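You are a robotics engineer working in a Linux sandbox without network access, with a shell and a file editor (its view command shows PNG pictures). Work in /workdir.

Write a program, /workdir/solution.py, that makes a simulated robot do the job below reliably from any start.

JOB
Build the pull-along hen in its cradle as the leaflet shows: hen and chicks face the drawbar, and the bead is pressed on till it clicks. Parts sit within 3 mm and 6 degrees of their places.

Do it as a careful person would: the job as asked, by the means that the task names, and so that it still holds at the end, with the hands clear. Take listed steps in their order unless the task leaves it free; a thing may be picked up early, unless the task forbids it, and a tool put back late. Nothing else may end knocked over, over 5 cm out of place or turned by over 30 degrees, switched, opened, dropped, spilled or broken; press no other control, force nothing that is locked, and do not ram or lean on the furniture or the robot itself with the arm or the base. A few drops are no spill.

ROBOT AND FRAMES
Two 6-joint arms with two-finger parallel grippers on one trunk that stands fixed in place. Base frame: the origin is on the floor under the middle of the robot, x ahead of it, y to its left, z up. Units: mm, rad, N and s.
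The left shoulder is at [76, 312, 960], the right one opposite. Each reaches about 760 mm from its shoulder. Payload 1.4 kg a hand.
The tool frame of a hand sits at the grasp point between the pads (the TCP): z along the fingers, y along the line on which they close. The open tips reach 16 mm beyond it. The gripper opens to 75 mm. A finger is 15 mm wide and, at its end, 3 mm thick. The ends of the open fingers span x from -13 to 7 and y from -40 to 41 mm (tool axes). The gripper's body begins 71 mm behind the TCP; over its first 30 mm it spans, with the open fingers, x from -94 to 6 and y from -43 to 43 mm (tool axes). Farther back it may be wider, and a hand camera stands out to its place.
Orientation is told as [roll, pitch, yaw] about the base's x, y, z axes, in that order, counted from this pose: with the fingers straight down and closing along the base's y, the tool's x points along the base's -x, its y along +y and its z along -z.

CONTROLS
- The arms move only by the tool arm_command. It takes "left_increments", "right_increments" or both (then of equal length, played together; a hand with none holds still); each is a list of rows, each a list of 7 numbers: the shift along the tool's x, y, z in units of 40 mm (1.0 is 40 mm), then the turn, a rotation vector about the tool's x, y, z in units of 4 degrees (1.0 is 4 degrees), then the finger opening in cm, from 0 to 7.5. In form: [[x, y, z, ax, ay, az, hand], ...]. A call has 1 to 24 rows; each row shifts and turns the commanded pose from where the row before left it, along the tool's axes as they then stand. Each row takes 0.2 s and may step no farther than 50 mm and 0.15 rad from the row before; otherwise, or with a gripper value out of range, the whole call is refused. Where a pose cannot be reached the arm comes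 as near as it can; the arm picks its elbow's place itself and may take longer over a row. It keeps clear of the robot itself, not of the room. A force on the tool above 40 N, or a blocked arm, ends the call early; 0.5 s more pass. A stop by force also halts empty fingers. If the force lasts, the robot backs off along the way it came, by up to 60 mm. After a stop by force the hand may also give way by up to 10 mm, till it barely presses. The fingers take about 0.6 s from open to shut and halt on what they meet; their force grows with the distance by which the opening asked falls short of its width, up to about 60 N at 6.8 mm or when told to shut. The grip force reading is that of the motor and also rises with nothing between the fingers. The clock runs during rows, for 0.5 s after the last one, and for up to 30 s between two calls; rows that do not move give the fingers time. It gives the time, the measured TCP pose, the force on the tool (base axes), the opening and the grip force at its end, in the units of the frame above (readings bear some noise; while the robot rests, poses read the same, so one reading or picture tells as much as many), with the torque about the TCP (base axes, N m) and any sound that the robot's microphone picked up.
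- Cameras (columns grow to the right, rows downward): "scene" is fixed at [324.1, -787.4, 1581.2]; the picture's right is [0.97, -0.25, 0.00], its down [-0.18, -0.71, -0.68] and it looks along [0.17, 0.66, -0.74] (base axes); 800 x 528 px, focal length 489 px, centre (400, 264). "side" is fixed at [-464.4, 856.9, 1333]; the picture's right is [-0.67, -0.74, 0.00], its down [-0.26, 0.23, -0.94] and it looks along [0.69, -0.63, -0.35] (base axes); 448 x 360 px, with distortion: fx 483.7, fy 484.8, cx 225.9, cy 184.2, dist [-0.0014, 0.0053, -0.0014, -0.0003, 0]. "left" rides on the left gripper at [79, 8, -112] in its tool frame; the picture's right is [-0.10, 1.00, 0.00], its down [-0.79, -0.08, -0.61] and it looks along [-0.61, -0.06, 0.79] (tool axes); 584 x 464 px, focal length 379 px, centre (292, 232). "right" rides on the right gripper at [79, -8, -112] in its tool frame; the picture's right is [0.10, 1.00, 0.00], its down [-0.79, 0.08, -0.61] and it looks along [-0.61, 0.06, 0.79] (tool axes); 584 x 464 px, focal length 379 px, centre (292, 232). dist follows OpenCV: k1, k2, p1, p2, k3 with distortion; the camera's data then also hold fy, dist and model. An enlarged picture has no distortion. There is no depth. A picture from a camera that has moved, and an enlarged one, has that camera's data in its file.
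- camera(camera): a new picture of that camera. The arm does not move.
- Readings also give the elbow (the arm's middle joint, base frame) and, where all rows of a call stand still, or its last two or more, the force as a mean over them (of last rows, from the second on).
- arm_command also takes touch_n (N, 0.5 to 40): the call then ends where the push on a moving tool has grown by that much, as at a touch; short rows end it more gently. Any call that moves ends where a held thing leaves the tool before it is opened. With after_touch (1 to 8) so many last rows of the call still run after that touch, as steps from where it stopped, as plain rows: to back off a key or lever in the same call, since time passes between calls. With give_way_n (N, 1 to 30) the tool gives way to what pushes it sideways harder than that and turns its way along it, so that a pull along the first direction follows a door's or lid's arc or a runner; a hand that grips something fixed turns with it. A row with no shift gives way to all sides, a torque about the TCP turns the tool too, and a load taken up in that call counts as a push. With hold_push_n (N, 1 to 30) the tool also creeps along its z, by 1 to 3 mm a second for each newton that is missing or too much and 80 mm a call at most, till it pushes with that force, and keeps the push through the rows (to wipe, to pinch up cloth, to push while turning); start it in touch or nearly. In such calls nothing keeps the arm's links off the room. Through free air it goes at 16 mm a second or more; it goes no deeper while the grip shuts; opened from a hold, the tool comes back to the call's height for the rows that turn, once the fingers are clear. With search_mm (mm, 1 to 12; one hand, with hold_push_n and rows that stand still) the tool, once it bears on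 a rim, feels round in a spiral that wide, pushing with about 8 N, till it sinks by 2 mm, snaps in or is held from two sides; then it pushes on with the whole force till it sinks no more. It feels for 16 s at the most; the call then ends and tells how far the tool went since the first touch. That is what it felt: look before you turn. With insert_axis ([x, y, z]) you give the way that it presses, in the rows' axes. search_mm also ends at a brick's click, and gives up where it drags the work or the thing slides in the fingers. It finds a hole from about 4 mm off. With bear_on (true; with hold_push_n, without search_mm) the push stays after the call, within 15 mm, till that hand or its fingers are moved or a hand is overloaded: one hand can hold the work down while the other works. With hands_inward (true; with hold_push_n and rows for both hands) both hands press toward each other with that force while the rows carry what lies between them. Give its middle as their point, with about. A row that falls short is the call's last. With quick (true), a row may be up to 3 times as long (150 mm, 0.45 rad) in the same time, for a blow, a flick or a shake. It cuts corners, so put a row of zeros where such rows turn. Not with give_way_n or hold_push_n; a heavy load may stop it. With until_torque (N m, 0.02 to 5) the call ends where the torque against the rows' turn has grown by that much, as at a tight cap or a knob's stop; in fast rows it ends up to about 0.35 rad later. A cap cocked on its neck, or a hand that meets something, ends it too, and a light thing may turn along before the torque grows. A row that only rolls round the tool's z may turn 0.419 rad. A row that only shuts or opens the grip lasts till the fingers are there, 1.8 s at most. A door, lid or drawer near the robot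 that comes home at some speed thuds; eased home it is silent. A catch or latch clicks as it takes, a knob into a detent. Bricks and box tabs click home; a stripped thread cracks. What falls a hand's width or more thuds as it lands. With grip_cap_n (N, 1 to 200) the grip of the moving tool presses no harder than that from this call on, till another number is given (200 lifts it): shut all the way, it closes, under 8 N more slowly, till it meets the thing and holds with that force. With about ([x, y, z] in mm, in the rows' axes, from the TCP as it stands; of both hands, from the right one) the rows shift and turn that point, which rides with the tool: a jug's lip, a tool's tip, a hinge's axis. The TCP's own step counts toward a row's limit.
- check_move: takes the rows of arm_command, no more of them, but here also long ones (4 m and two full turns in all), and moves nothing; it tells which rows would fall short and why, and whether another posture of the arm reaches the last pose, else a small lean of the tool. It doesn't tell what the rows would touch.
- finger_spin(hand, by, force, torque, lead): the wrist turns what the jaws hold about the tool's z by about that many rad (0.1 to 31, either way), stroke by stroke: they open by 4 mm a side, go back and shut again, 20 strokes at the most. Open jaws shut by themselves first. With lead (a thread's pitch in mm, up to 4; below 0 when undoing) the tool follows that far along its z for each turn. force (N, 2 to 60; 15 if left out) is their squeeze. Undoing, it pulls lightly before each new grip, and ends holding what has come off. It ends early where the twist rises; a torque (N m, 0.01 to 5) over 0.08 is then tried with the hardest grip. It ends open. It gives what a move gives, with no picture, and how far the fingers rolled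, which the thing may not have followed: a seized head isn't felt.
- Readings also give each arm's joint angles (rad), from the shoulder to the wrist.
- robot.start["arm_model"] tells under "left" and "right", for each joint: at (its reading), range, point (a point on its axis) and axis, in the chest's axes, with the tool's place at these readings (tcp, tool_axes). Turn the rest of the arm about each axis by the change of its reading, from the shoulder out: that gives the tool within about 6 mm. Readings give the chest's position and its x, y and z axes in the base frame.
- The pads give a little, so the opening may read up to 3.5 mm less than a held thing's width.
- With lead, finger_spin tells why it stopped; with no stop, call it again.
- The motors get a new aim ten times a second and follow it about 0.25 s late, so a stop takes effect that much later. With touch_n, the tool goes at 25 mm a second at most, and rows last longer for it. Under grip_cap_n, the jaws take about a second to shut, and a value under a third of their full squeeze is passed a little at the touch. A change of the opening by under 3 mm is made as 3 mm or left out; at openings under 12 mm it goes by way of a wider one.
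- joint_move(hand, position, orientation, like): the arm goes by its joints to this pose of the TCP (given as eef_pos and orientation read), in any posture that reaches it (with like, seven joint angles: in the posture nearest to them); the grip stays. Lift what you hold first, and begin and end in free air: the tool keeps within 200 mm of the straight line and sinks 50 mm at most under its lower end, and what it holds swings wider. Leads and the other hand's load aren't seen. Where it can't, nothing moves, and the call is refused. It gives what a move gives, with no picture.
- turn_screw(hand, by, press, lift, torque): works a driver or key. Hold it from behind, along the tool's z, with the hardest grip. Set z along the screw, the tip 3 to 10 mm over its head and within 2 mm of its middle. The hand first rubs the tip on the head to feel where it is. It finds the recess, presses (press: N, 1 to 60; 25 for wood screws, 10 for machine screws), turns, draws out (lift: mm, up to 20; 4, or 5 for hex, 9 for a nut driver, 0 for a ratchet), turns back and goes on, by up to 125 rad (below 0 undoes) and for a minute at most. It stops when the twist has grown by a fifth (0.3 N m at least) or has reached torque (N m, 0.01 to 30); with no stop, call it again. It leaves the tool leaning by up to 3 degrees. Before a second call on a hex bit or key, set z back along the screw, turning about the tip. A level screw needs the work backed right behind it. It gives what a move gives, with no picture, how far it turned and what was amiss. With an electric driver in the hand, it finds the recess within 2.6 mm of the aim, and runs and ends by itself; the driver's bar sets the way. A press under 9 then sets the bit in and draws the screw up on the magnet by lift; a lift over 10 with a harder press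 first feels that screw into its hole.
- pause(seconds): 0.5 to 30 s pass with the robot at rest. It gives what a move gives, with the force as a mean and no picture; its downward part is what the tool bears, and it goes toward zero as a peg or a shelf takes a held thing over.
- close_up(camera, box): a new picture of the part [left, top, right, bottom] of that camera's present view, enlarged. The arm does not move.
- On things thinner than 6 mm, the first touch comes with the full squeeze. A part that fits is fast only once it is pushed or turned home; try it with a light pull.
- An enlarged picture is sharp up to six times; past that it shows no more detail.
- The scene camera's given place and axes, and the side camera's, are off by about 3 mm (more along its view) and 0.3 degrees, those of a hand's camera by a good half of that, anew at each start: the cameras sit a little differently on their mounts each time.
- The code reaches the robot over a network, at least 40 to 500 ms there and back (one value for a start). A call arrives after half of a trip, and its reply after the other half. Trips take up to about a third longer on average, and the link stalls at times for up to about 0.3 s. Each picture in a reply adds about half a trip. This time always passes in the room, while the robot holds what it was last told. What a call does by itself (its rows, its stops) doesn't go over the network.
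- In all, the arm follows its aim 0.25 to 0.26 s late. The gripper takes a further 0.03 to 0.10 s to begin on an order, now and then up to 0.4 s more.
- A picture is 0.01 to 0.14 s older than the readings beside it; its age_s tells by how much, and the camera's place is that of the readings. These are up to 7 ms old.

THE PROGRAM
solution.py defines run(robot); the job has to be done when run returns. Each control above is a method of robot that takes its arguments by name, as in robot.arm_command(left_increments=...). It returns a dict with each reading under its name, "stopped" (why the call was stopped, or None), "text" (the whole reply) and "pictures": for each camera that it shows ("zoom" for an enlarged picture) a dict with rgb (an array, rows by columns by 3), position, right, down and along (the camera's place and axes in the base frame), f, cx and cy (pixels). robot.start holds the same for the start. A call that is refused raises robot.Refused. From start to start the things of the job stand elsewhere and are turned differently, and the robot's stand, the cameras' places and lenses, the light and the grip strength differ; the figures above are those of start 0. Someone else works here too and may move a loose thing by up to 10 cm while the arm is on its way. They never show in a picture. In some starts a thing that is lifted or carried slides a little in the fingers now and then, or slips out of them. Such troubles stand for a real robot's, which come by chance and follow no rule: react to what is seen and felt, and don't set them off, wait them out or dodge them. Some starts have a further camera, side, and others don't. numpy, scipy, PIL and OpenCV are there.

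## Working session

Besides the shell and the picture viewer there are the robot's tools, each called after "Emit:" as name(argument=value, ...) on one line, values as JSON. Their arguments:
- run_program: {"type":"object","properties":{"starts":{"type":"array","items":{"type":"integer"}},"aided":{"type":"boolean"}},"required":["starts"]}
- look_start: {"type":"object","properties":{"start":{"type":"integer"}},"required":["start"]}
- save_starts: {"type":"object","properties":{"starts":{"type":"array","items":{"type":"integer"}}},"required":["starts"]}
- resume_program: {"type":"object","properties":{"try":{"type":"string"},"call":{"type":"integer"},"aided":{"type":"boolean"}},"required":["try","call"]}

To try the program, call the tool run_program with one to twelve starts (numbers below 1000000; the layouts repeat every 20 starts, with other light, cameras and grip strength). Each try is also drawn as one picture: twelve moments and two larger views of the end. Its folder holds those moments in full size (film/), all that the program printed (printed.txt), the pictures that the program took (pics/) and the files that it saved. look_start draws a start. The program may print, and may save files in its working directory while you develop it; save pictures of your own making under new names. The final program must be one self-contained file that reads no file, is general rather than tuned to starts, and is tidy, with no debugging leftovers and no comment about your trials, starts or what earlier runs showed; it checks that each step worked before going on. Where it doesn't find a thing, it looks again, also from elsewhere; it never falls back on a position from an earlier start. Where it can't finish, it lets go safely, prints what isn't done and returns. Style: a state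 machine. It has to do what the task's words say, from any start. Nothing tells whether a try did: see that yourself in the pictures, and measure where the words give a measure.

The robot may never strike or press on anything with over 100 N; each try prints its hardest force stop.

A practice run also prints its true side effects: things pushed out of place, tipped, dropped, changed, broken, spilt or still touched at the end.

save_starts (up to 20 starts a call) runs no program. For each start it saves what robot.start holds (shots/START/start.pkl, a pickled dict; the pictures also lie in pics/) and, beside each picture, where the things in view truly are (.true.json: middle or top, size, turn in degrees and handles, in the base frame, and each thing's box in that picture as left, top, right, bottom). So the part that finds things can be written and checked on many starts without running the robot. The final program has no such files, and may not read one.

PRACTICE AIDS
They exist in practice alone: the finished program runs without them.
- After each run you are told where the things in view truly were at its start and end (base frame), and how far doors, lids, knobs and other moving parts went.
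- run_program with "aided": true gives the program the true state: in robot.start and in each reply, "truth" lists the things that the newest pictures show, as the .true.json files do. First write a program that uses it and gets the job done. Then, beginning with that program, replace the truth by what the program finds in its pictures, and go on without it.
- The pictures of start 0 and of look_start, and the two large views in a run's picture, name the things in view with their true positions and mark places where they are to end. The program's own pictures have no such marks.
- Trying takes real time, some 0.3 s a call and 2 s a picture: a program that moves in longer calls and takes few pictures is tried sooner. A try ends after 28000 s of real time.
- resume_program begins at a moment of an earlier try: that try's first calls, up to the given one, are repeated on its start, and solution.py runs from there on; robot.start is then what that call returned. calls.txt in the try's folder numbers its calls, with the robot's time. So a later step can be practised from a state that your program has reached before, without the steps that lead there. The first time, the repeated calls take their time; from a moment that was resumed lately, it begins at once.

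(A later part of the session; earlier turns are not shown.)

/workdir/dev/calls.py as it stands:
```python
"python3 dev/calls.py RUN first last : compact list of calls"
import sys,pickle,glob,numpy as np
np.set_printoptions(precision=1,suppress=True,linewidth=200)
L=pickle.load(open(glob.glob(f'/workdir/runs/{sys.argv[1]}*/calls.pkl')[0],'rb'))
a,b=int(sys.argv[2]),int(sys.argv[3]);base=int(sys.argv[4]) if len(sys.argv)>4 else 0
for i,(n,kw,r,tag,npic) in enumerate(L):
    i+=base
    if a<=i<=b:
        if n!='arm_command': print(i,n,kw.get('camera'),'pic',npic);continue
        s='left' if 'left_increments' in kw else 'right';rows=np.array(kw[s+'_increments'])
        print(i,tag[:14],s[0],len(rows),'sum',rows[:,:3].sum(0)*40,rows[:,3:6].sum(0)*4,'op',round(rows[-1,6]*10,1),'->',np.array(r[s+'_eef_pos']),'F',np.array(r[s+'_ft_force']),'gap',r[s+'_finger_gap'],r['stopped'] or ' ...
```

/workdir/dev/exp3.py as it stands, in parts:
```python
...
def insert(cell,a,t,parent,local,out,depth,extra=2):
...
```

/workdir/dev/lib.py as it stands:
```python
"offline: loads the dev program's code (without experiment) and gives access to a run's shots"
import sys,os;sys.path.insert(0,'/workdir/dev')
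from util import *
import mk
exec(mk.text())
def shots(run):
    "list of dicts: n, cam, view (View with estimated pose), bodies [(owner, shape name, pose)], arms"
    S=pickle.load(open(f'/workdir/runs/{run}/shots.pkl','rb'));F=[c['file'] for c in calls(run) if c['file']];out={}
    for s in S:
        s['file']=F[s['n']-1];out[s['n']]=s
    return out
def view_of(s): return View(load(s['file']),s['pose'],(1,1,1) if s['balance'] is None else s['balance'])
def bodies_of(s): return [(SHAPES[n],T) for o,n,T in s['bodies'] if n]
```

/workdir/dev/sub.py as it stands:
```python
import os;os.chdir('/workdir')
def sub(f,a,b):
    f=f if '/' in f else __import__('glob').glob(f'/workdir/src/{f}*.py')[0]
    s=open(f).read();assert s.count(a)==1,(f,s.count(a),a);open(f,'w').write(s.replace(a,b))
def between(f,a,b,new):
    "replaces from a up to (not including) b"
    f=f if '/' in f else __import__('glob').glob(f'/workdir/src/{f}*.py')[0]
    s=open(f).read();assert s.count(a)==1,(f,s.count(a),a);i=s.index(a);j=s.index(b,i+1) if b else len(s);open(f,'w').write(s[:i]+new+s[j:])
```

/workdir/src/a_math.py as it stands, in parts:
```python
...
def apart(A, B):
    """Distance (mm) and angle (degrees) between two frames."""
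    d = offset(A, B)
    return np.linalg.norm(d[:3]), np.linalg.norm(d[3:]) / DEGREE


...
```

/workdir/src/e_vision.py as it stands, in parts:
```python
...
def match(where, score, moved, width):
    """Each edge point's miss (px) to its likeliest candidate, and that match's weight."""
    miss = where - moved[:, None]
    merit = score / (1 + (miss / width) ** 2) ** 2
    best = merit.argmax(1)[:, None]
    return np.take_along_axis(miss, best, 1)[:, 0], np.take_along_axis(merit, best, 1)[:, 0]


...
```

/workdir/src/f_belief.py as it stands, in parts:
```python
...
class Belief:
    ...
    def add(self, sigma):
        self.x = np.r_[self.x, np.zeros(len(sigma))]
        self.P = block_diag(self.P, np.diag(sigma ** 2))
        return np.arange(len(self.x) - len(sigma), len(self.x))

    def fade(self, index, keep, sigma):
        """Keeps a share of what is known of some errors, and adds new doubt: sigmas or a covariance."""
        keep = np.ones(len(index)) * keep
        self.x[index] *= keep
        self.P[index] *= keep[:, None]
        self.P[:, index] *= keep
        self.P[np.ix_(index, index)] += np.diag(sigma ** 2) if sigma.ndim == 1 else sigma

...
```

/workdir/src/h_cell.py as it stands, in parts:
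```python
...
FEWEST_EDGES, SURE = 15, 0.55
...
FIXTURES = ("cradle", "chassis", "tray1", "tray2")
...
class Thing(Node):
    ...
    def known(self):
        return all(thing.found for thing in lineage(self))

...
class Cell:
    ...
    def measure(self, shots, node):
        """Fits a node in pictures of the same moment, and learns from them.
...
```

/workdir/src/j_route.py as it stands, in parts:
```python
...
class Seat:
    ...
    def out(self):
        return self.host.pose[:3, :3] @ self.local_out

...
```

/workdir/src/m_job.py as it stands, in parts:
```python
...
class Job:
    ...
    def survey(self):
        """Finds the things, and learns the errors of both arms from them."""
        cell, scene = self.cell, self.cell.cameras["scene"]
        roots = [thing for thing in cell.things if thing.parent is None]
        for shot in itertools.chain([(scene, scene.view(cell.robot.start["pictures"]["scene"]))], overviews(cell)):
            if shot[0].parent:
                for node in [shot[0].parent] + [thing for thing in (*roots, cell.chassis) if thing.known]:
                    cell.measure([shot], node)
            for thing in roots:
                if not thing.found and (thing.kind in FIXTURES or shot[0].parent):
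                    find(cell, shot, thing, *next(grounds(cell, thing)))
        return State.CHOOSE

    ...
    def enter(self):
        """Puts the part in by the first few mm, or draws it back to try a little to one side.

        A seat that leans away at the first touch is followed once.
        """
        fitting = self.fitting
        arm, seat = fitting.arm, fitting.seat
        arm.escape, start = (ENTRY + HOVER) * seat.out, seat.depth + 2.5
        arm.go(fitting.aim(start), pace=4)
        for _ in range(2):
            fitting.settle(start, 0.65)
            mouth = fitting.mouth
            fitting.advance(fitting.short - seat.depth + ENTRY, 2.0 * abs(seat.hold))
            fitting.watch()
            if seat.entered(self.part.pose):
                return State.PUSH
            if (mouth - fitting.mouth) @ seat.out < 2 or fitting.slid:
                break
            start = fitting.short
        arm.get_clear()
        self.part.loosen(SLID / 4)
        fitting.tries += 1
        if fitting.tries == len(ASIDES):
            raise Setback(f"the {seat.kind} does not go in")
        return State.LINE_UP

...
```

```bash
cd /workdir && cat src/h_cell.py src/f_belief.py
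```

```text
# ---------------------------------------------------------------- the cell

TABLE, WINDOW = 740.0, 65.0
TABLE_GREY = np.array([165.0, 161.0, 156.0])
FEWEST_EDGES, SURE = 15, 0.55
PICTURE_FLOOR = spread(0.12, 0.05)
STILL, SHIFTED = spread(0.3, 0.2), spread(3, 6)
FIXTURES = ("cradle", "chassis", "tray1", "tray2")


def on_table(mm, degrees):
    """The spread of something that can only slide and turn on its base."""
    return spread([mm, mm, 0.03 * min(mm, 10)], [0.02, 0.02, degrees])


PINCH_POINT = frame([0, 0, 8])
SLID = spread([4, 0.6, 4], [3, 10, 3])


class Thing(Node):
    """A part or a fixture, with its shape. A held part's doubts are given along the hand's axes."""

    def __init__(self, belief, kind, parent, base, sigma):
        super().__init__(belief, parent, base, sigma)
        self.kind, self.shape = kind, SHAPES[kind]
        self.found, self.handled, self.play = True, False, sigma
        self.seat = self.origin = None

    @property
    def holder(self):
        return self.parent if isinstance(self.parent, Arm) else None

    @property
    def known(self):
        return all(thing.found for thing in lineage(self))

    @property
    def wander(self):
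        """How far it may go when something disturbs it."""
        if self.holder:
            return SLID
        if self.kind == "chassis":
            return spread(1.5, [0.5, 5, 0.4])
        return SHIFTED if self.parent or self.kind not in FIXTURES else on_table(12, 4)

    def _doubt(self, sigma):
        axes = twists(inv(self.base) @ PINCH_POINT) if self.holder else np.eye(6)
        return axes * sigma ** 2 @ axes.T

    def put(self, parent, base, sigma):
        self.parent, self.base, self.play = parent, base, sigma
        self.belief.fade(self.index, 0, self._doubt(sigma))

    def loosen(self, sigma):
        if not isinstance(self.parent, Thing):
            self.base, self.belief.x[self.index] = self.local, 0
        self.belief.fade(self.index, 1, self._doubt(sigma))

    def jostle(self):
        """It may have moved within the play that it has on its host, and so may they on theirs."""
        for thing in lineage(self)[1:]:
            self.belief.fade(thing.index, 0.7, 0.7 * thing.play)

    def unseat(self):
        if self.seat:
            self.seat.part, self.seat, self.origin = None, None, self.seat


class Camera(Node):
    def __init__(self, belief, name, picture, arm=None):
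        if arm is None:
            super().__init__(belief, None, camera_pose(picture), spread([3, 3, 6], 0.4))
        else:
            super().__init__(belief, arm, inv(arm.read) @ camera_pose(picture), spread(2, 0.3))
        self.name, self.balance = name, None
        self.lens = View(picture)
        self.view(picture)

    def covers(self, point):
        seen = place(inv(self.pose), point)
        return seen[2] > 40 and self.lens.inside(self.lens.pixels(seen), 10)

    def view(self, picture):
        if self.balance is None:
            self.balance = white_balance(View(picture, self.pose))
        return View(picture, self.pose, (1, 1, 1) if self.balance is None else self.balance)


def white_balance(view):
    """Gains that make the table grey, or None if too little of it is seen."""
    spots = np.array([(x, y, TABLE) for x in range(350, 760, 10) for y in range(-600, 450, 10)])
    pixels = view.project(spots)
    pixels = pixels[view.inside(pixels)]
    if len(pixels) < 200:
        return None
    colours = view.sample(pixels[:, None])[:, 0]
    colours = colours[(np.linalg.norm(hues(colours)[:, :2], axis=1) < 0.28)
                      & (colours.mean(1) > 0.6 * np.percentile(colours.mean(1), 80))]
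    if len(colours) < 100:
        return None
    grey = np.median(colours, 0)
    return TABLE_GREY / grey


class Cell:
    """The robot, the things on the table, and what is known of them."""

    def __init__(self, robot):
        self.robot, self.belief = robot, Belief()
        self.arms = {side: Arm(robot, self.belief, side) for side in ("left", "right")}
        self.arms["left"].other, self.arms["right"].other = self.arms["right"], self.arms["left"]
        self.cameras = {name: Camera(self.belief, name, picture, self.arms.get(name))
                        for name, picture in robot.start["pictures"].items()}
        self.things, self.chassis = [], None

    def add(self, kind, parent, base, sigma):
        self.things.append(Thing(self.belief, kind, parent, base, sigma))
        return self.things[-1]

    def riding_on(self, node):
        """A thing and all that it carries."""
        return [node] + [t for child in self.things if child.parent is node for t in self.riding_on(child)]

    def obstacles(self, without=(), extra=()):
        return Obstacles([(t.shape, t.pose) for t in self.things if t.known and t not in without] + [*extra])

    def bodies(self, camera=None):
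        """Everything that a camera can see, by its owner."""
        owned = [(thing, thing.shape, thing.pose) for thing in self.things if thing.known]
        for arm in self.arms.values():
            owned += [(arm, shape, pose) for shape, pose in arm_bodies(arm)
                      if shape is not SHAPES["lens"] or camera is None or camera.parent is not arm]
        return [owner for owner, _, _ in owned], [(shape, pose) for _, shape, pose in owned]

    def snap(self, name, target=None, window=WINDOW):
        """A new picture; enlarged to so many mm around a point, if one is given."""
        camera = self.cameras[name]
        if target is None:
            return camera, camera.view(self.robot.camera(camera=name)["pictures"][name])
        lens, point = camera.lens, place(inv(camera.pose), target)
        size = np.array([lens.width, lens.height])
        half = size / 2 * np.clip(2 * window * lens.f / max(point[2], 1) / lens.height, 1 / 6, 1)
        middle = np.clip(lens.pixels(point), half, size - half)
        box = [int(round(v)) for v in (*(middle - half), *(middle + half))]
        return camera, camera.view(self.robot.close_up(camera=name, box=box)["pictures"]["zoom"])

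    def fit(self, shot, node, slack=STILL, blind=False):
        """Looks for a node, with what it carries, near where it should be; if blind, within slack only."""
        camera, view = shot
        view.pose = camera.pose
        owners, bodies = self.bodies(camera)
        group = self.riding_on(node) if isinstance(node, Thing) else [node]
        movers, leaders = ([i for i, owner in enumerate(owners) if owner in some] for some in (group, [node]))
        doubt = np.diag(slack ** 2) + (0 if blind else 1.5 * doubt_between(node, camera, node.pose))
        return Fit(view, bodies, movers, node.pose, doubt, None if blind else leaders)

    def learn(self, shot, node):
        fit = self.fit(shot, node)
        if fit.expected >= FEWEST_EDGES and fit.sureness > SURE:
            self.belief.learn(relative_rows(node, shot[0], fit.start), fit.information, fit.pull, PICTURE_FLOOR)
        return fit

    def measure(self, shots, node):
        """Fits a node in pictures of the same moment, and learns from them.

        It counts as having moved only if that fits them clearly better.
        Tells whether it was found, or None if too little of it would show.
        """
        belief, base = self.belief, getattr(node, "base", None)
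        before, outcomes = (belief.x, belief.P), []
        for first in [None, *range(len(shots))]:
            belief.x, belief.P, node.base = before[0].copy(), before[1].copy(), base
            if first is not None:
                node.loosen(node.wander)
            fits = [self.learn(shot, node) for shot in shots[first:] + shots[:first or 0]]
            fits = [fit for fit in fits if fit.expected >= FEWEST_EDGES]
            merit = np.mean([min(fit.support, fit.sureness) for fit in fits] or [0])
            found = any(fit.sureness > SURE for fit in fits) if fits else None
            outcomes.append((merit - 0.17 * (first is not None), found, belief.x, belief.P, node.base))
            if first is None and (merit > 0.72 or not fits or not isinstance(node, Thing)):
                break
        if max(outcome[0] for outcome in outcomes) < 0.5:
            outcomes = outcomes[:1]
        _, found, belief.x, belief.P, node.base = max(outcomes, key=lambda outcome: outcome[0])
        return found

    def look(self, names, nodes, *zoom):
        shots = [self.snap(name, *zoom) for name in names if not zoom or self.cameras[name].covers(zoom[0])]
        return [self.measure(shots, node) for node in nodes]


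def lineage(thing):
    """A thing and those it rides on, from the bottom up."""
    return (lineage(thing.parent) if isinstance(thing.parent, Thing) else []) + [thing]


def stack(thing):
    """The same without the cradle, which stays where it is."""
    return [member for member in lineage(thing) if member.kind != "cradle"]


# ---------------------------------------------------------------- estimating

class Belief:
    """One Kalman filter over the errors of the arms, the cameras and the things."""

    def __init__(self):
        self.x, self.P = np.zeros(0), np.zeros((0, 0))

    def add(self, sigma):
        self.x = np.r_[self.x, np.zeros(len(sigma))]
        self.P = block_diag(self.P, np.diag(sigma ** 2))
        return np.arange(len(self.x) - len(sigma), len(self.x))

    def fade(self, index, keep, sigma):
        """Keeps a share of what is known of some errors, and adds new doubt: sigmas or a covariance."""
        keep = np.ones(len(index)) * keep
        self.x[index] *= keep
        self.P[index] *= keep[:, None]
        self.P[:, index] *= keep
        self.P[np.ix_(index, index)] += np.diag(sigma ** 2) if sigma.ndim == 1 else sigma

    def learn(self, rows, information, pull, floor):
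        """Takes in a measurement of rows @ x that is never better than floor."""
        damping = np.linalg.inv(np.eye(len(rows)) + information * floor ** 2)
        information, pull = damping @ information, damping @ pull
        across = self.P @ rows.T
        gain = across @ np.linalg.inv(np.eye(len(rows)) + information @ rows @ across)
        self.x += gain @ pull
        self.P -= gain @ information @ across.T
        self.P = (self.P + self.P.T) / 2


class Node:
    """A frame that rides on another, or on the floor, at a roughly known place."""

    def __init__(self, belief, parent, base, sigma):
        self.belief, self.parent, self.base = belief, parent, base
        self.index = belief.add(sigma)

    @property
    def local(self):
        return nudged(self.base, self.belief.x[self.index])

    @property
    def pose(self):
        return self.local if self.parent is None else self.parent.pose @ self.local

    def rows(self):
        """How the frame's twist follows the errors."""
        rows = np.zeros((6, len(self.belief.x))) if self.parent is None else self.parent.rows()
        rows[:, self.index] += twists(self.pose)
        return rows


def relative_rows(node, other, at):
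    """How a frame on one node moves against another node with the errors, along its own axes."""
    return twists(inv(at)) @ (node.rows() - (0 if other is None else other.rows()))


def doubt_between(node, other, at):
    rows = relative_rows(node, other, at)
    return rows @ node.belief.P @ rows.T
```

```bash
cd /workdir/dev && cat show.py | head -40; ls ../runs/043_start16; python3 show.py 043_start16 /tmp/a.png 2 1 1 4 17 19 && echo ok
```

```text
"python3 show.py run out cols scale n[:u0,v0,u1,v1][r] ... ; r = raw"
from lib import *
run,out,cols,s=sys.argv[1],sys.argv[2],int(sys.argv[3]),float(sys.argv[4]);S=shots(run);ims=[]
for a in sys.argv[5:]:
    raw=a.endswith('r');a=a.rstrip('r').split(':');sh=S[int(a[0])];v=view_of(sh)
    im=overlay(v,bodies_of(sh),s,[] if raw else None)
    if a[1:]:
        u0,v0,u1,v1=[int(float(x)*s) for x in a[1].split(',')];im=im[v0:v1,u0:u1].copy()
    cv2.putText(im,f"{a[0]} {sh['cam']}",(4,14),0,.5,(255,255,0),1);ims.append(im)
tile(ims,cols,out)
calls.pkl
calls.txt
ck
film
film.png
log.txt
pics
printed.txt
shots.pkl
solution.py
ok
```

View /tmp/a.png

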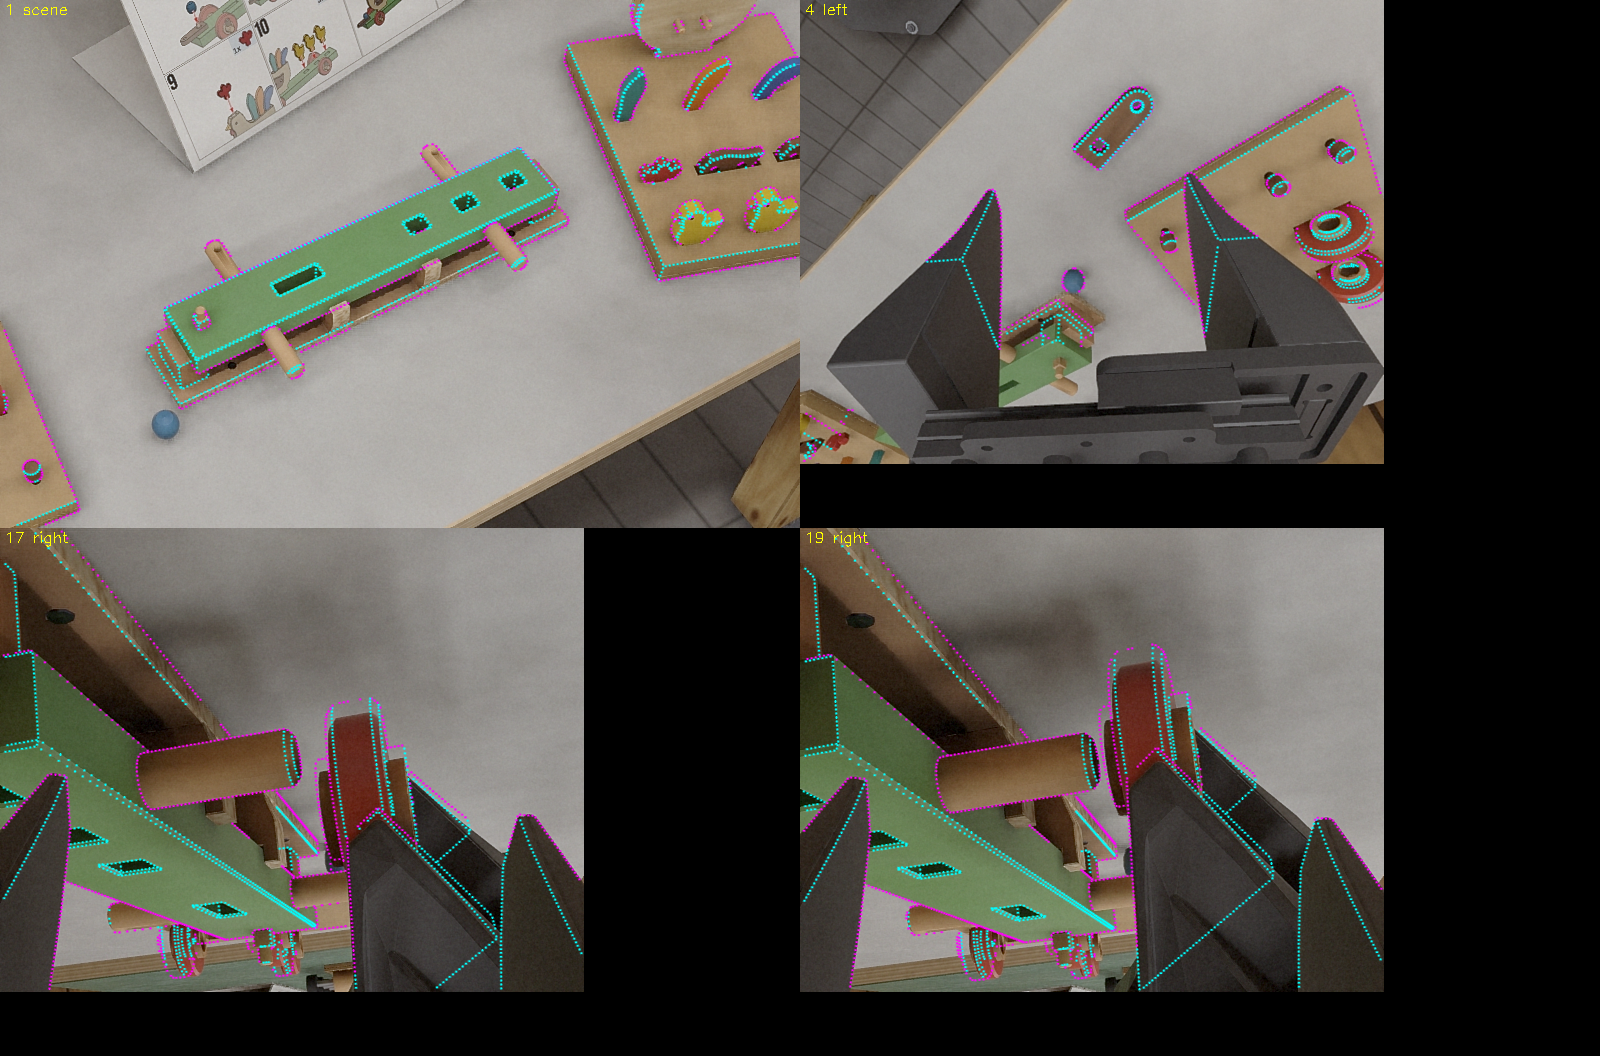

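```bash
cd /workdir && cat > dev/weak.py <<'E'
import re,glob,sys,numpy as np
rows=[]
for r in sorted(glob.glob('runs/04[0-9]_*')+glob.glob('runs/039*')):
    seen=set();st=''
    try: L=open(r+'/log.txt').read().split('\n')
    except: continue
    for l in L:
        if l.startswith('=='): st=l.split(' call')[0][3:]
        m=re.match(r'\s+#(\d+) (\w+) (\w+) exp (\d+) cnt (\d+) sup ([\d.]+) sure ([\d.]+) det ([\d.]+) d \[([^]]*)\] sd \[([^]]*)\] *(\w*)',l)
        if not m or m[11]: continue
        k=(m[1],m[3])
        if k in seen: continue
        seen.add(k);d=np.array(m[9].split(),float)
        rows.append((r[5:],st,int(m[1]),m[2],m[3],int(m[4]),float(m[6]),float(m[7]),np.linalg.norm(d[:3]),d))
acc=[x for x in rows if x[5]>=15 and x[7]>.55]
print(len(rows),len(acc))
for lo,hi in((0,1),(1,2),(2,3),(3,5),(5,8),(8,99)):
    s=np.array([min(x[6],x[7]) for x in acc if lo<=x[8]<hi]);print(lo,hi,len(s),np.histogram(s,[0,.55,.65,.72,.8,.9,1.01])[0])
for x in acc:
    if x[8]>4 and min(x[6],x[7])<.8: print(*x[:8],x[9].round(1))
E
python3 dev/weak.py | cut -c1-150
```

```text
8768 8603
0 1 6817 [  18   56   84  113  527 6019]
1 2 1327 [   4   11    9   17  106 1180]
2 3 271 [  1   2   3  10  22 233]
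3 5 121 [ 1  1  2  3 15 99]
5 8 35 [ 0  1  2  3  2 27]
8 99 32 [ 0  2  1  1  3 25]
042_start39 survey [] 7 left cradle 106 0.79 0.89 [ 1.2 -2.7 -5.9  0.3  0.4  0.3]
042_start39 survey [] 9 right cradle 82 0.68 0.68 [26.7 -3.2 16.6  0.1 -4.  -1.1]
042_start39 survey [] 9 right tray2 316 0.55 0.63 [-10.1  -3.4   4.1   0.5  -0.9   1.2]
042_start39 approach [right wing] 228 left chassis 376 0.78 0.78 [-5.  -1.2 -0.5 -0.5  0.4 -0.5]
042_start39 reach [left wing] 237 right tray2 382 0.74 0.79 [-3.7 -1.6 -2.7  0.   0.8 -0.3]
043_start16 survey [] 4 left cradle 48 0.62 0.62 [11.   9.4  8.8 -1.  -0.2  1.6]
043_start16 survey [] 4 left tray1 204 0.72 0.85 [-20.8   6.3  10.8   0.8  -0.    2.8]
043_start16 survey [] 7 left cradle 124 0.76 0.91 [ 4.9  1.9 -0.3 -0.1  0.2  0.5]
043_start16 survey [] 8 left cradle 188 0.6 0.9 [-4.5  3.4 -2.9  0.   0.5  0.6]
043_start16 approach [rear right wheel] 17 right wheel 92 0.69 0.69 [ 4.9 -1.2 -1.2  0.2 -0.1 -0.4]
043_start16 line_up [rear right wheel] 24 side wheel 36 0.66 0.66 [-1.8 -4.   1.9 -0.  -0.1 -0.2]
043_start18 check [right wing] 193 right wing 52 0.65 0.65 [ 4.9  0.  -0.  -0.1  0.2 -0.1]
043_start18 grasp [orange feather] 239 right orange 55 0.68 0.74 [ 3.8 -4.3  0.  -5.5 -3.4 -2. ]
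```

```bash
cd /workdir && sed -n '/^class Fit/,$p' src/e_vision.py
```

```text
class Fit:
    """Lays some bodies, which move as one, on the edges seen in a view.

    pivot is a frame that moves with them, and covariance tells how far it may be off along its
    own axes. The last touch goes by the leading bodies alone, if enough of them shows.
    The result is pose, where the pivot is seen; information and pull are what the picture alone
    says about it; support is the share of the outline that was found, detail that of all edges,
    and sureness also counts a patch of the right colour that stands out from its surroundings.
    """

    def __init__(self, view, bodies, movers, pivot, covariance, leaders=None):
        self.view, self.bodies, self.movers = view, bodies, list(movers)
        self.prior = np.linalg.inv(covariance)
        self.start = self.pose = pivot
        self.information, self.pull = np.zeros((6, 6)), np.zeros(6)
        self.count, self.support, self.detail, self.sureness = 0, 0.0, 0.0, 0.0
        self.backdrop = Drawing(view, bodies, set(range(len(bodies))) - set(self.movers))
        edges = self._edges()
        self.expected = int(edges["outline"].sum())
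        if self.expected < 6:
            return
        rows = motion_rows(view, pivot, edges)
        doubt = np.sqrt(np.percentile(((rows @ covariance) * rows).sum(1), 80))
        if doubt > 4:
            self._jump(edges, rows, min(3 * doubt, 90))
        for reach, blur, width in [(12, 1.5, 3.5)] * (int(doubt > 2) + int(doubt > 12)) + [(6, 1.2, 2.0)]:
            self._refine(edges if self.pose is pivot else self._edges(), reach, blur, width)
        edges = self._edges()
        leading = np.isin(edges["body"], leaders or self.movers)
        if (leading & edges["outline"]).sum() > 50:
            edges = picked(edges, leading)
        self._refine(edges, 3, 1.0, 0.8)
        if self.count:
            rim = picked(edges, edges["outline"])
            around = view.sample((rim["pixel"] + 6 * rim["normal"])[:, None])[:, 0]
            cover = self.drawing.cover(self.movers)
            stands_out = cover - np.mean(likeness(hues(around), rim["paint"]) > 0.15)
            self.sureness = max(self.support * min(1, cover / 0.6), min(stands_out, 3 * self.support))

    def _edges(self):
        motion = self.pose @ inv(self.start)
        bodies = [(shape, motion @ T if i in self.movers else T)
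                  for i, (shape, T) in enumerate(self.bodies)]
        self.drawing = Drawing(self.view, bodies, self.movers, self.backdrop)
        parts = [self.drawing.edges(i) for i in self.movers]
        for i, edges in zip(self.movers, parts):
            edges["point"] = place(inv(self.pose) @ bodies[i][1], edges["point"])
            edges["body"] = np.full(len(edges["point"]), i)
        return {key: np.concatenate([p[key] for p in parts]) for key in parts[0]}

    def _step(self, information, pull):
        return np.linalg.solve(information + self.prior, pull + self.prior @ offset(self.pose, self.start))

    def _jump(self, edges, rows, reach):
        shift = best_shift(self.view, edges, reach, max(2.0, reach / 18))
        weight = 2.0 / len(rows)
        self.pose = nudged(self.pose, self._step(weight * rows.T @ rows,
                                                 weight * rows.T @ (edges["normal"] @ shift)))

    def _refine(self, edges, reach, blur, width):
        if width > 3:
            edges = picked(edges, edges["outline"])
        if edges["outline"].sum() < 4:
            self.count, self.support = 0, 0.0
            return
        where, score = edge_candidates(self.view, edges, reach, blur)
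        rows = motion_rows(self.view, self.pose, edges)
        # A whole outline may seem a little too wide or too narrow; that tells nothing of its distance.
        swell = edges["outline"] * np.hypot(0.3, 0.08 * self.view.f / edges["depth"])
        moved = np.zeros(len(rows))
        for blur_of_match in np.geomspace(0.7 * reach, width, 7):
            miss, merit = match(where, score, moved, blur_of_match)
            weight = 0.5 * merit / (0.5 * blur_of_match + 0.4) ** 2
            seen = miss + moved
            link, size = rows.T @ (weight * swell), 1 + weight @ swell ** 2
            information = rows.T @ (rows * weight[:, None]) - np.outer(link, link) / size
            pull = rows.T @ (weight * seen) - link * (weight @ (swell * seen)) / size
            step = self._step(information, pull)
            moved = rows @ step
            moved += swell * (weight @ (swell * (seen - moved))) / size
        self.information = information
        self.pull = pull + information @ offset(self.start, self.pose)
        self.pose = nudged(self.pose, step)
        hit = match(where, score, moved, 2.0)[1] > 0.12
        self.count = int((hit & edges["outline"]).sum())
        self.support, self.detail = self.count / edges["outline"].sum(), hit.mean()
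```

```bash
cd /workdir && python3 - <<'E'
import sys; sys.path.insert(0,'dev')
from sub import *
sub('h_','''        fit = self.fit(shot, node)
        if fit.expected >= FEWEST_EDGES and fit.sureness > SURE:
''','''        """The farther a fit departs from what is known, the more of the outline must bear it out."""
        fit = self.fit(shot, node)
        if fit.support < np.interp(apart(fit.start, fit.pose)[0], (2, 4.5), (0, 0.75)):
            fit.sureness = min(fit.sureness, SURE)
        if fit.expected >= FEWEST_EDGES and fit.sureness > SURE:
''')
sub('h_','''    def look(self, names''','''    def distrust(self):
        """Opens what has been learnt of the arms and the cameras to doubt again."""
        for node in (*self.arms.values(), *self.cameras.values()):
            self.belief.fade(node.index, 1, 0.4 * self.belief.first_doubt[node.index])

    def look(self, names''')
sub('f_','''        self.x, self.P = np.zeros(0), np.zeros((0, 0))
''','''        self.x, self.P, self.first_doubt = np.zeros(0), np.zeros((0, 0)), np.zeros(0)
''')
sub('f_','''        self.x = np.r_[self.x, np.zeros(len(sigma))]
''','''        self.x, self.first_doubt = np.r_[self.x, np.zeros(len(sigma))], np.r_[self.first_doubt, sigma]
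''')
sub('m_','''                for node in [shot[0].parent] + [thing for thing in (*roots, cell.chassis) if thing.known]:
                    cell.measure([shot], node)
''','''                known = [thing for thing in (*roots, cell.chassis) if thing.known]
                known.sort(key=lambda thing: (thing.kind not in FIXTURES, apart(thing.pose, shot[0].pose)[0]))
                for node in [shot[0].parent] + known:
                    cell.measure([shot], node)
''')
sub('m_','''        fitting.tries += 1
''','''        fitting.tries += 1
        if fitting.tries == 3:
            self.cell.distrust()
''')
E
cat dev/res; grep CHECKP runs/043_start16/log.txt; dev/v 043_start15 560 640 | cut -c1-170 | head -40
```

```text
#!/bin/sh
# dev/res RUN CALL [extra python] : builds a solution.py that resumes from a checkpoint
cd /workdir; cat > dev/_res.py <<EOF
DEV['stop']=1
def body(robot):
    job=restore(robot,'$1',$2);job.setbacks.clear()
    $3
    job.run(State.CHOOSE)
run=devrun(body)
EOF
dev/b _res
CHECKPOINT 17 rear right wheel
CHECKPOINT 20 rear right wheel
CHECKPOINT 203 rear right wheel
CHECKPOINT 248 rear left wheel
= release 560 p179
= check 563 p179
 judge drawbar left right GOOD [0.5 -0.2 0.6 0.1 -0.2 -0.2]
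= choose 565 p181
= search 565 p181
= choose 568 p184
 -> bead left cost 2.9 grip w 22.4 dir [0.3 -0.1 -0.9]
= reach 568 p184
= grasp 571 p185
 in hand [-0.2 0 0.2 -0.2 -0.8 0.1] gap 21.2 width 22.4
= route 580 p187
 -> bead left cost 1.4 put bead [0 0 0 0 0 72.]
= approach 580 p187
 watch [-16.7 10.7 28.7 0.7 -0.7 0] hold [0 0.6 0.5 0.6 -1. -0.1] ch [0.3 0 0]
= line_up 586 p189
 watch [-1.2 -0.1 15.1 0 0 0] hold [-0.4 0.5 0.5 0.5 -0.7 0] ch [0.2 0.2 0]
= enter 588 p191
 advance F 0 -> [0.5 0.1 5.2 -0.1 -0.1 -0.1] read [1. -0.7 1.3]
 watch [0 -0.1 5.3 -0.4 0 0.1] hold [-0.7 0.5 0.5 0.4 -0.5 0.1] ch [0.1 0.5 0]
= push 594 p193
 advance F 1.5 -> [0.6 0.5 0.9 -0.1 0 0.1] read [-4.8 2.3 3.]
 advance F 1.5 -> [1.0 0 0.6 -0.1 0 0] read [3.5 -0.7 5.]
 advance F 3 -> [0.9 -0.3 0.5 -0.2 -0.1 -0.1] read [4.8 -1. 8.3]
 advance F 5 -> [1.4 0.2 0.3 0 -0.4 0] read [2.8 -1. 10.6]
 SAID heard: snap
 advance F 8 -> [1.4 -0.1 0 0 -0.4 0] read [3.3 -1.7 12.9]
 watch [0.1 0 0 0 -0.2 0.6] hold [-0.9 0.5 0.7 0.4 -0.2 0.4] ch [-0.1 1.8 0]
= release 601 p195
= check 604 p195
 judge bead left right GOOD [0.6 0 0.2 0.2 0 -0.9]
= choose 606 p197
 -> hen right cost 3.6 grip w 33.0 dir [0.7 0 -0.6]
= reach 606 p197
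= grasp 610 p198
 in hand [-0.3 0 0.2 0.1 1.4 -0.2] gap 32.0 width 33.0
= route 619 p200
 -> hen right cost 0.5 put hen [0 0 0 0 0 0]
= approach 619 p200
APPROACH: the right arm was stopped: stopped in row 5 (right hand): the held thing left the tool; the commanded pose is now the measured one
= recover 621 p200
```

```bash
cd /workdir && grep -H -- "-> hen .* grip" runs/0[34]*/log.txt | cut -c6-120; grep -H "left the tool" runs/0*/log.txt | cut -c6-110; python3 dev/calls.py 043_start15 608 622 | cut -c1-220; cd dev; python3 show.py 043_start15 /tmp/a.png 3 0.9 199 200 200r 201r 202r 203r
```

```text
034_start1/log.txt:   -> hen right cost 3.5 grip w 33.0 dir [ 0.71  0.03 -0.71]
034_start2/log.txt:   -> hen right cost 3.5 grip w 33.0 dir [ 0.71 -0.04 -0.71]
034_start8/log.txt:   -> hen right cost 3.5 grip w 33.0 dir [ 0.7   0.09 -0.71]
035_start6/log.txt:   -> hen right cost 3.7 grip w 33.0 dir [ 0.78  0.01 -0.63]
035_start7/log.txt:   -> hen right cost 3.5 grip w 33.0 dir [ 0.71  0.01 -0.71]
036_start11/log.txt:   -> hen right cost 3.5 grip w 33.0 dir [ 0.7  -0.13 -0.71]
036_start11/log.txt:   -> hen right cost 5.7 grip w 33.0 dir [ 0.83 -0.16 -0.54]
036_start11/log.txt:   -> hen right cost 6.7 grip w 53.4 dir [ 0.66 -0.13 -0.74]
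036_start24/log.txt:   -> hen right cost 3.6 grip w 33.0 dir [ 0.63  0.32 -0.71]
036_start26/log.txt:   -> hen right cost 3.7 grip w 33.0 dir [ 0.78  0.01 -0.63]
036_start9/log.txt:   -> hen right cost 3.4 grip w 33.0 dir [ 0.71 -0.02 -0.71]
042_start10/log.txt:   -> hen right cost 3.4 grip w 33.0 dir [ 0.62 -0.34 -0.71]
042_start12/log.txt:   -> hen right cost 3.4 grip w 33.0 dir [ 0.64 -0.3  -0.71]
042_start24/log.txt:   -> hen right cost 3.6 grip w 33.0 dir [ 0.63  0.32 -0.71]
042_start26/log.txt:   -> hen right cost 3.6 grip w 33.0 dir [ 0.78  0.01 -0.63]
042_start29/log.txt:   -> hen right cost 3.4 grip w 33.0 dir [ 0.71 -0.02 -0.71]
042_start39/log.txt:   -> hen right cost 3.6 grip w 33.0 dir [ 0.64  0.31 -0.71]
043_start13/log.txt:   -> hen right cost 3.5 grip w 33.0 dir [ 0.69  0.15 -0.71]
043_start14/log.txt:   -> hen right cost 3.5 grip w 33.0 dir [ 0.69  0.14 -0.71]
043_start15/log.txt:   -> hen right cost 3.6 grip w 33.0 dir [ 0.74 -0.07 -0.67]
043_start17/log.txt:   -> hen right cost 3.5 grip w 33.0 dir [ 0.7   0.12 -0.71]
043_start18/log.txt:   -> hen right cost 3.5 grip w 33.0 dir [ 0.71 -0.04 -0.71]
010_start7/log.txt:    STOP right stopped in row 4 (right hand): the held thing left the tool; the comman
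010_start7/log.txt:    STOP right stopped in row 1 (right hand): the held thing left the tool; the comman
018_start3/log.txt:<run_path>.Setback: the right arm was stopped: stopped in row 5 (right hand): the held
028_start3/log.txt:REACH: the right arm was stopped: stopped in row 1 (right hand): the held thing left t
036_start11/log.txt:GRASP: the right arm was stopped: stopped in row 6 (right hand): the held thing left 
036_start11/log.txt:GRASP: the right arm was stopped: stopped in row 5 (right hand): the held thing left 
040_start24/log.txt:APPROACH: the right arm was stopped: stopped in row 9 (right hand): the held thing le
043_start15/log.txt:APPROACH: the right arm was stopped: stopped in row 5 (right hand): the held thing le
608 reach hen r 22 sum [ 231.7 -193.3 -137.4] [50.8 33.8 88.5] op 43.0 -> [ 659.6 -427.6  865. ] F [-3.   0.7  1.2] gap 43.0 
609 camera right pic 198
610 reach hen r 3 sum [ 14.3 -30.8  21.6] [ 5.7 -0.9  8.3] op 43.0 -> [ 665.9 -458.5  840.2] F [-5.3  1.2  0.9] gap 43.0 
611 grasp hen r 3 sum [2.4 3.6 8.1] [-0.4  0.6  0. ] op 43.0 -> [ 674.1 -456.7  835.4] F [-7.6  1.9 -0.5] gap 43.0 
612 camera right pic 199
613 grasp hen r 3 sum [-1.  -0.7 10. ] [ 0.1 -0.5  0.1] op 43.0 -> [ 682.4 -457.1  829.8] F [-6.7  2.1  1. ] gap 43.0 
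614 grasp hen r 3 sum [ 2.3 -0.7  8.5] [ 0.1  0.4 -0.3] op 43.0 -> [ 687.2 -457.7  822.1] F [-7.8  1.8  0. ] gap 43.0 
615 grasp hen r 2 sum [ 0.  -2.4  2.6] [ 0.  -0.   0.5] op 43.0 -> [ 689.4 -459.8  821.3] F [-7.2  1.1  0.1] gap 43.0 
616 grasp hen r 1 sum [0. 0. 0.] [0. 0. 0.] op 0.0 -> [ 689.1 -460.2  820.9] F [-10.4   3.5  -0.5] gap 32.0 
617 grasp hen r 2 sum [0. 0. 0.] [0. 0. 0.] op 0.0 -> [ 689.2 -460.2  821.1] F [-7.4  1.9  0.2] gap 32.0 
618 grasp hen r 6 sum [-21.    1.1 -16.5] [-0.1 -0.1 -0.3] op 0.0 -> [ 688.4 -458.9  838.8] F [ 0.8 -0.1 -3.7] gap 32.0 
619 camera right pic 200
620 approach hen l 18 sum [ 352.6  338.9 -199.5] [ -5.5  24.7 -24. ] op 29.9 -> [256.9 466.2 994.4] F [2.7 1.  0.9] gap 30.2 
621 approach hen r 24 sum [  13.5  348.4 -233.2] [-1.4 -0.  -0.9] op 0.0 -> [ 675.3 -499.   965.6] F [-0.8  0.1  0.2] gap 0.0 stopped in row 5 (right hand): the held thing left the tool; the commanded pose is now the mea
622 close_up scene pic 201
```

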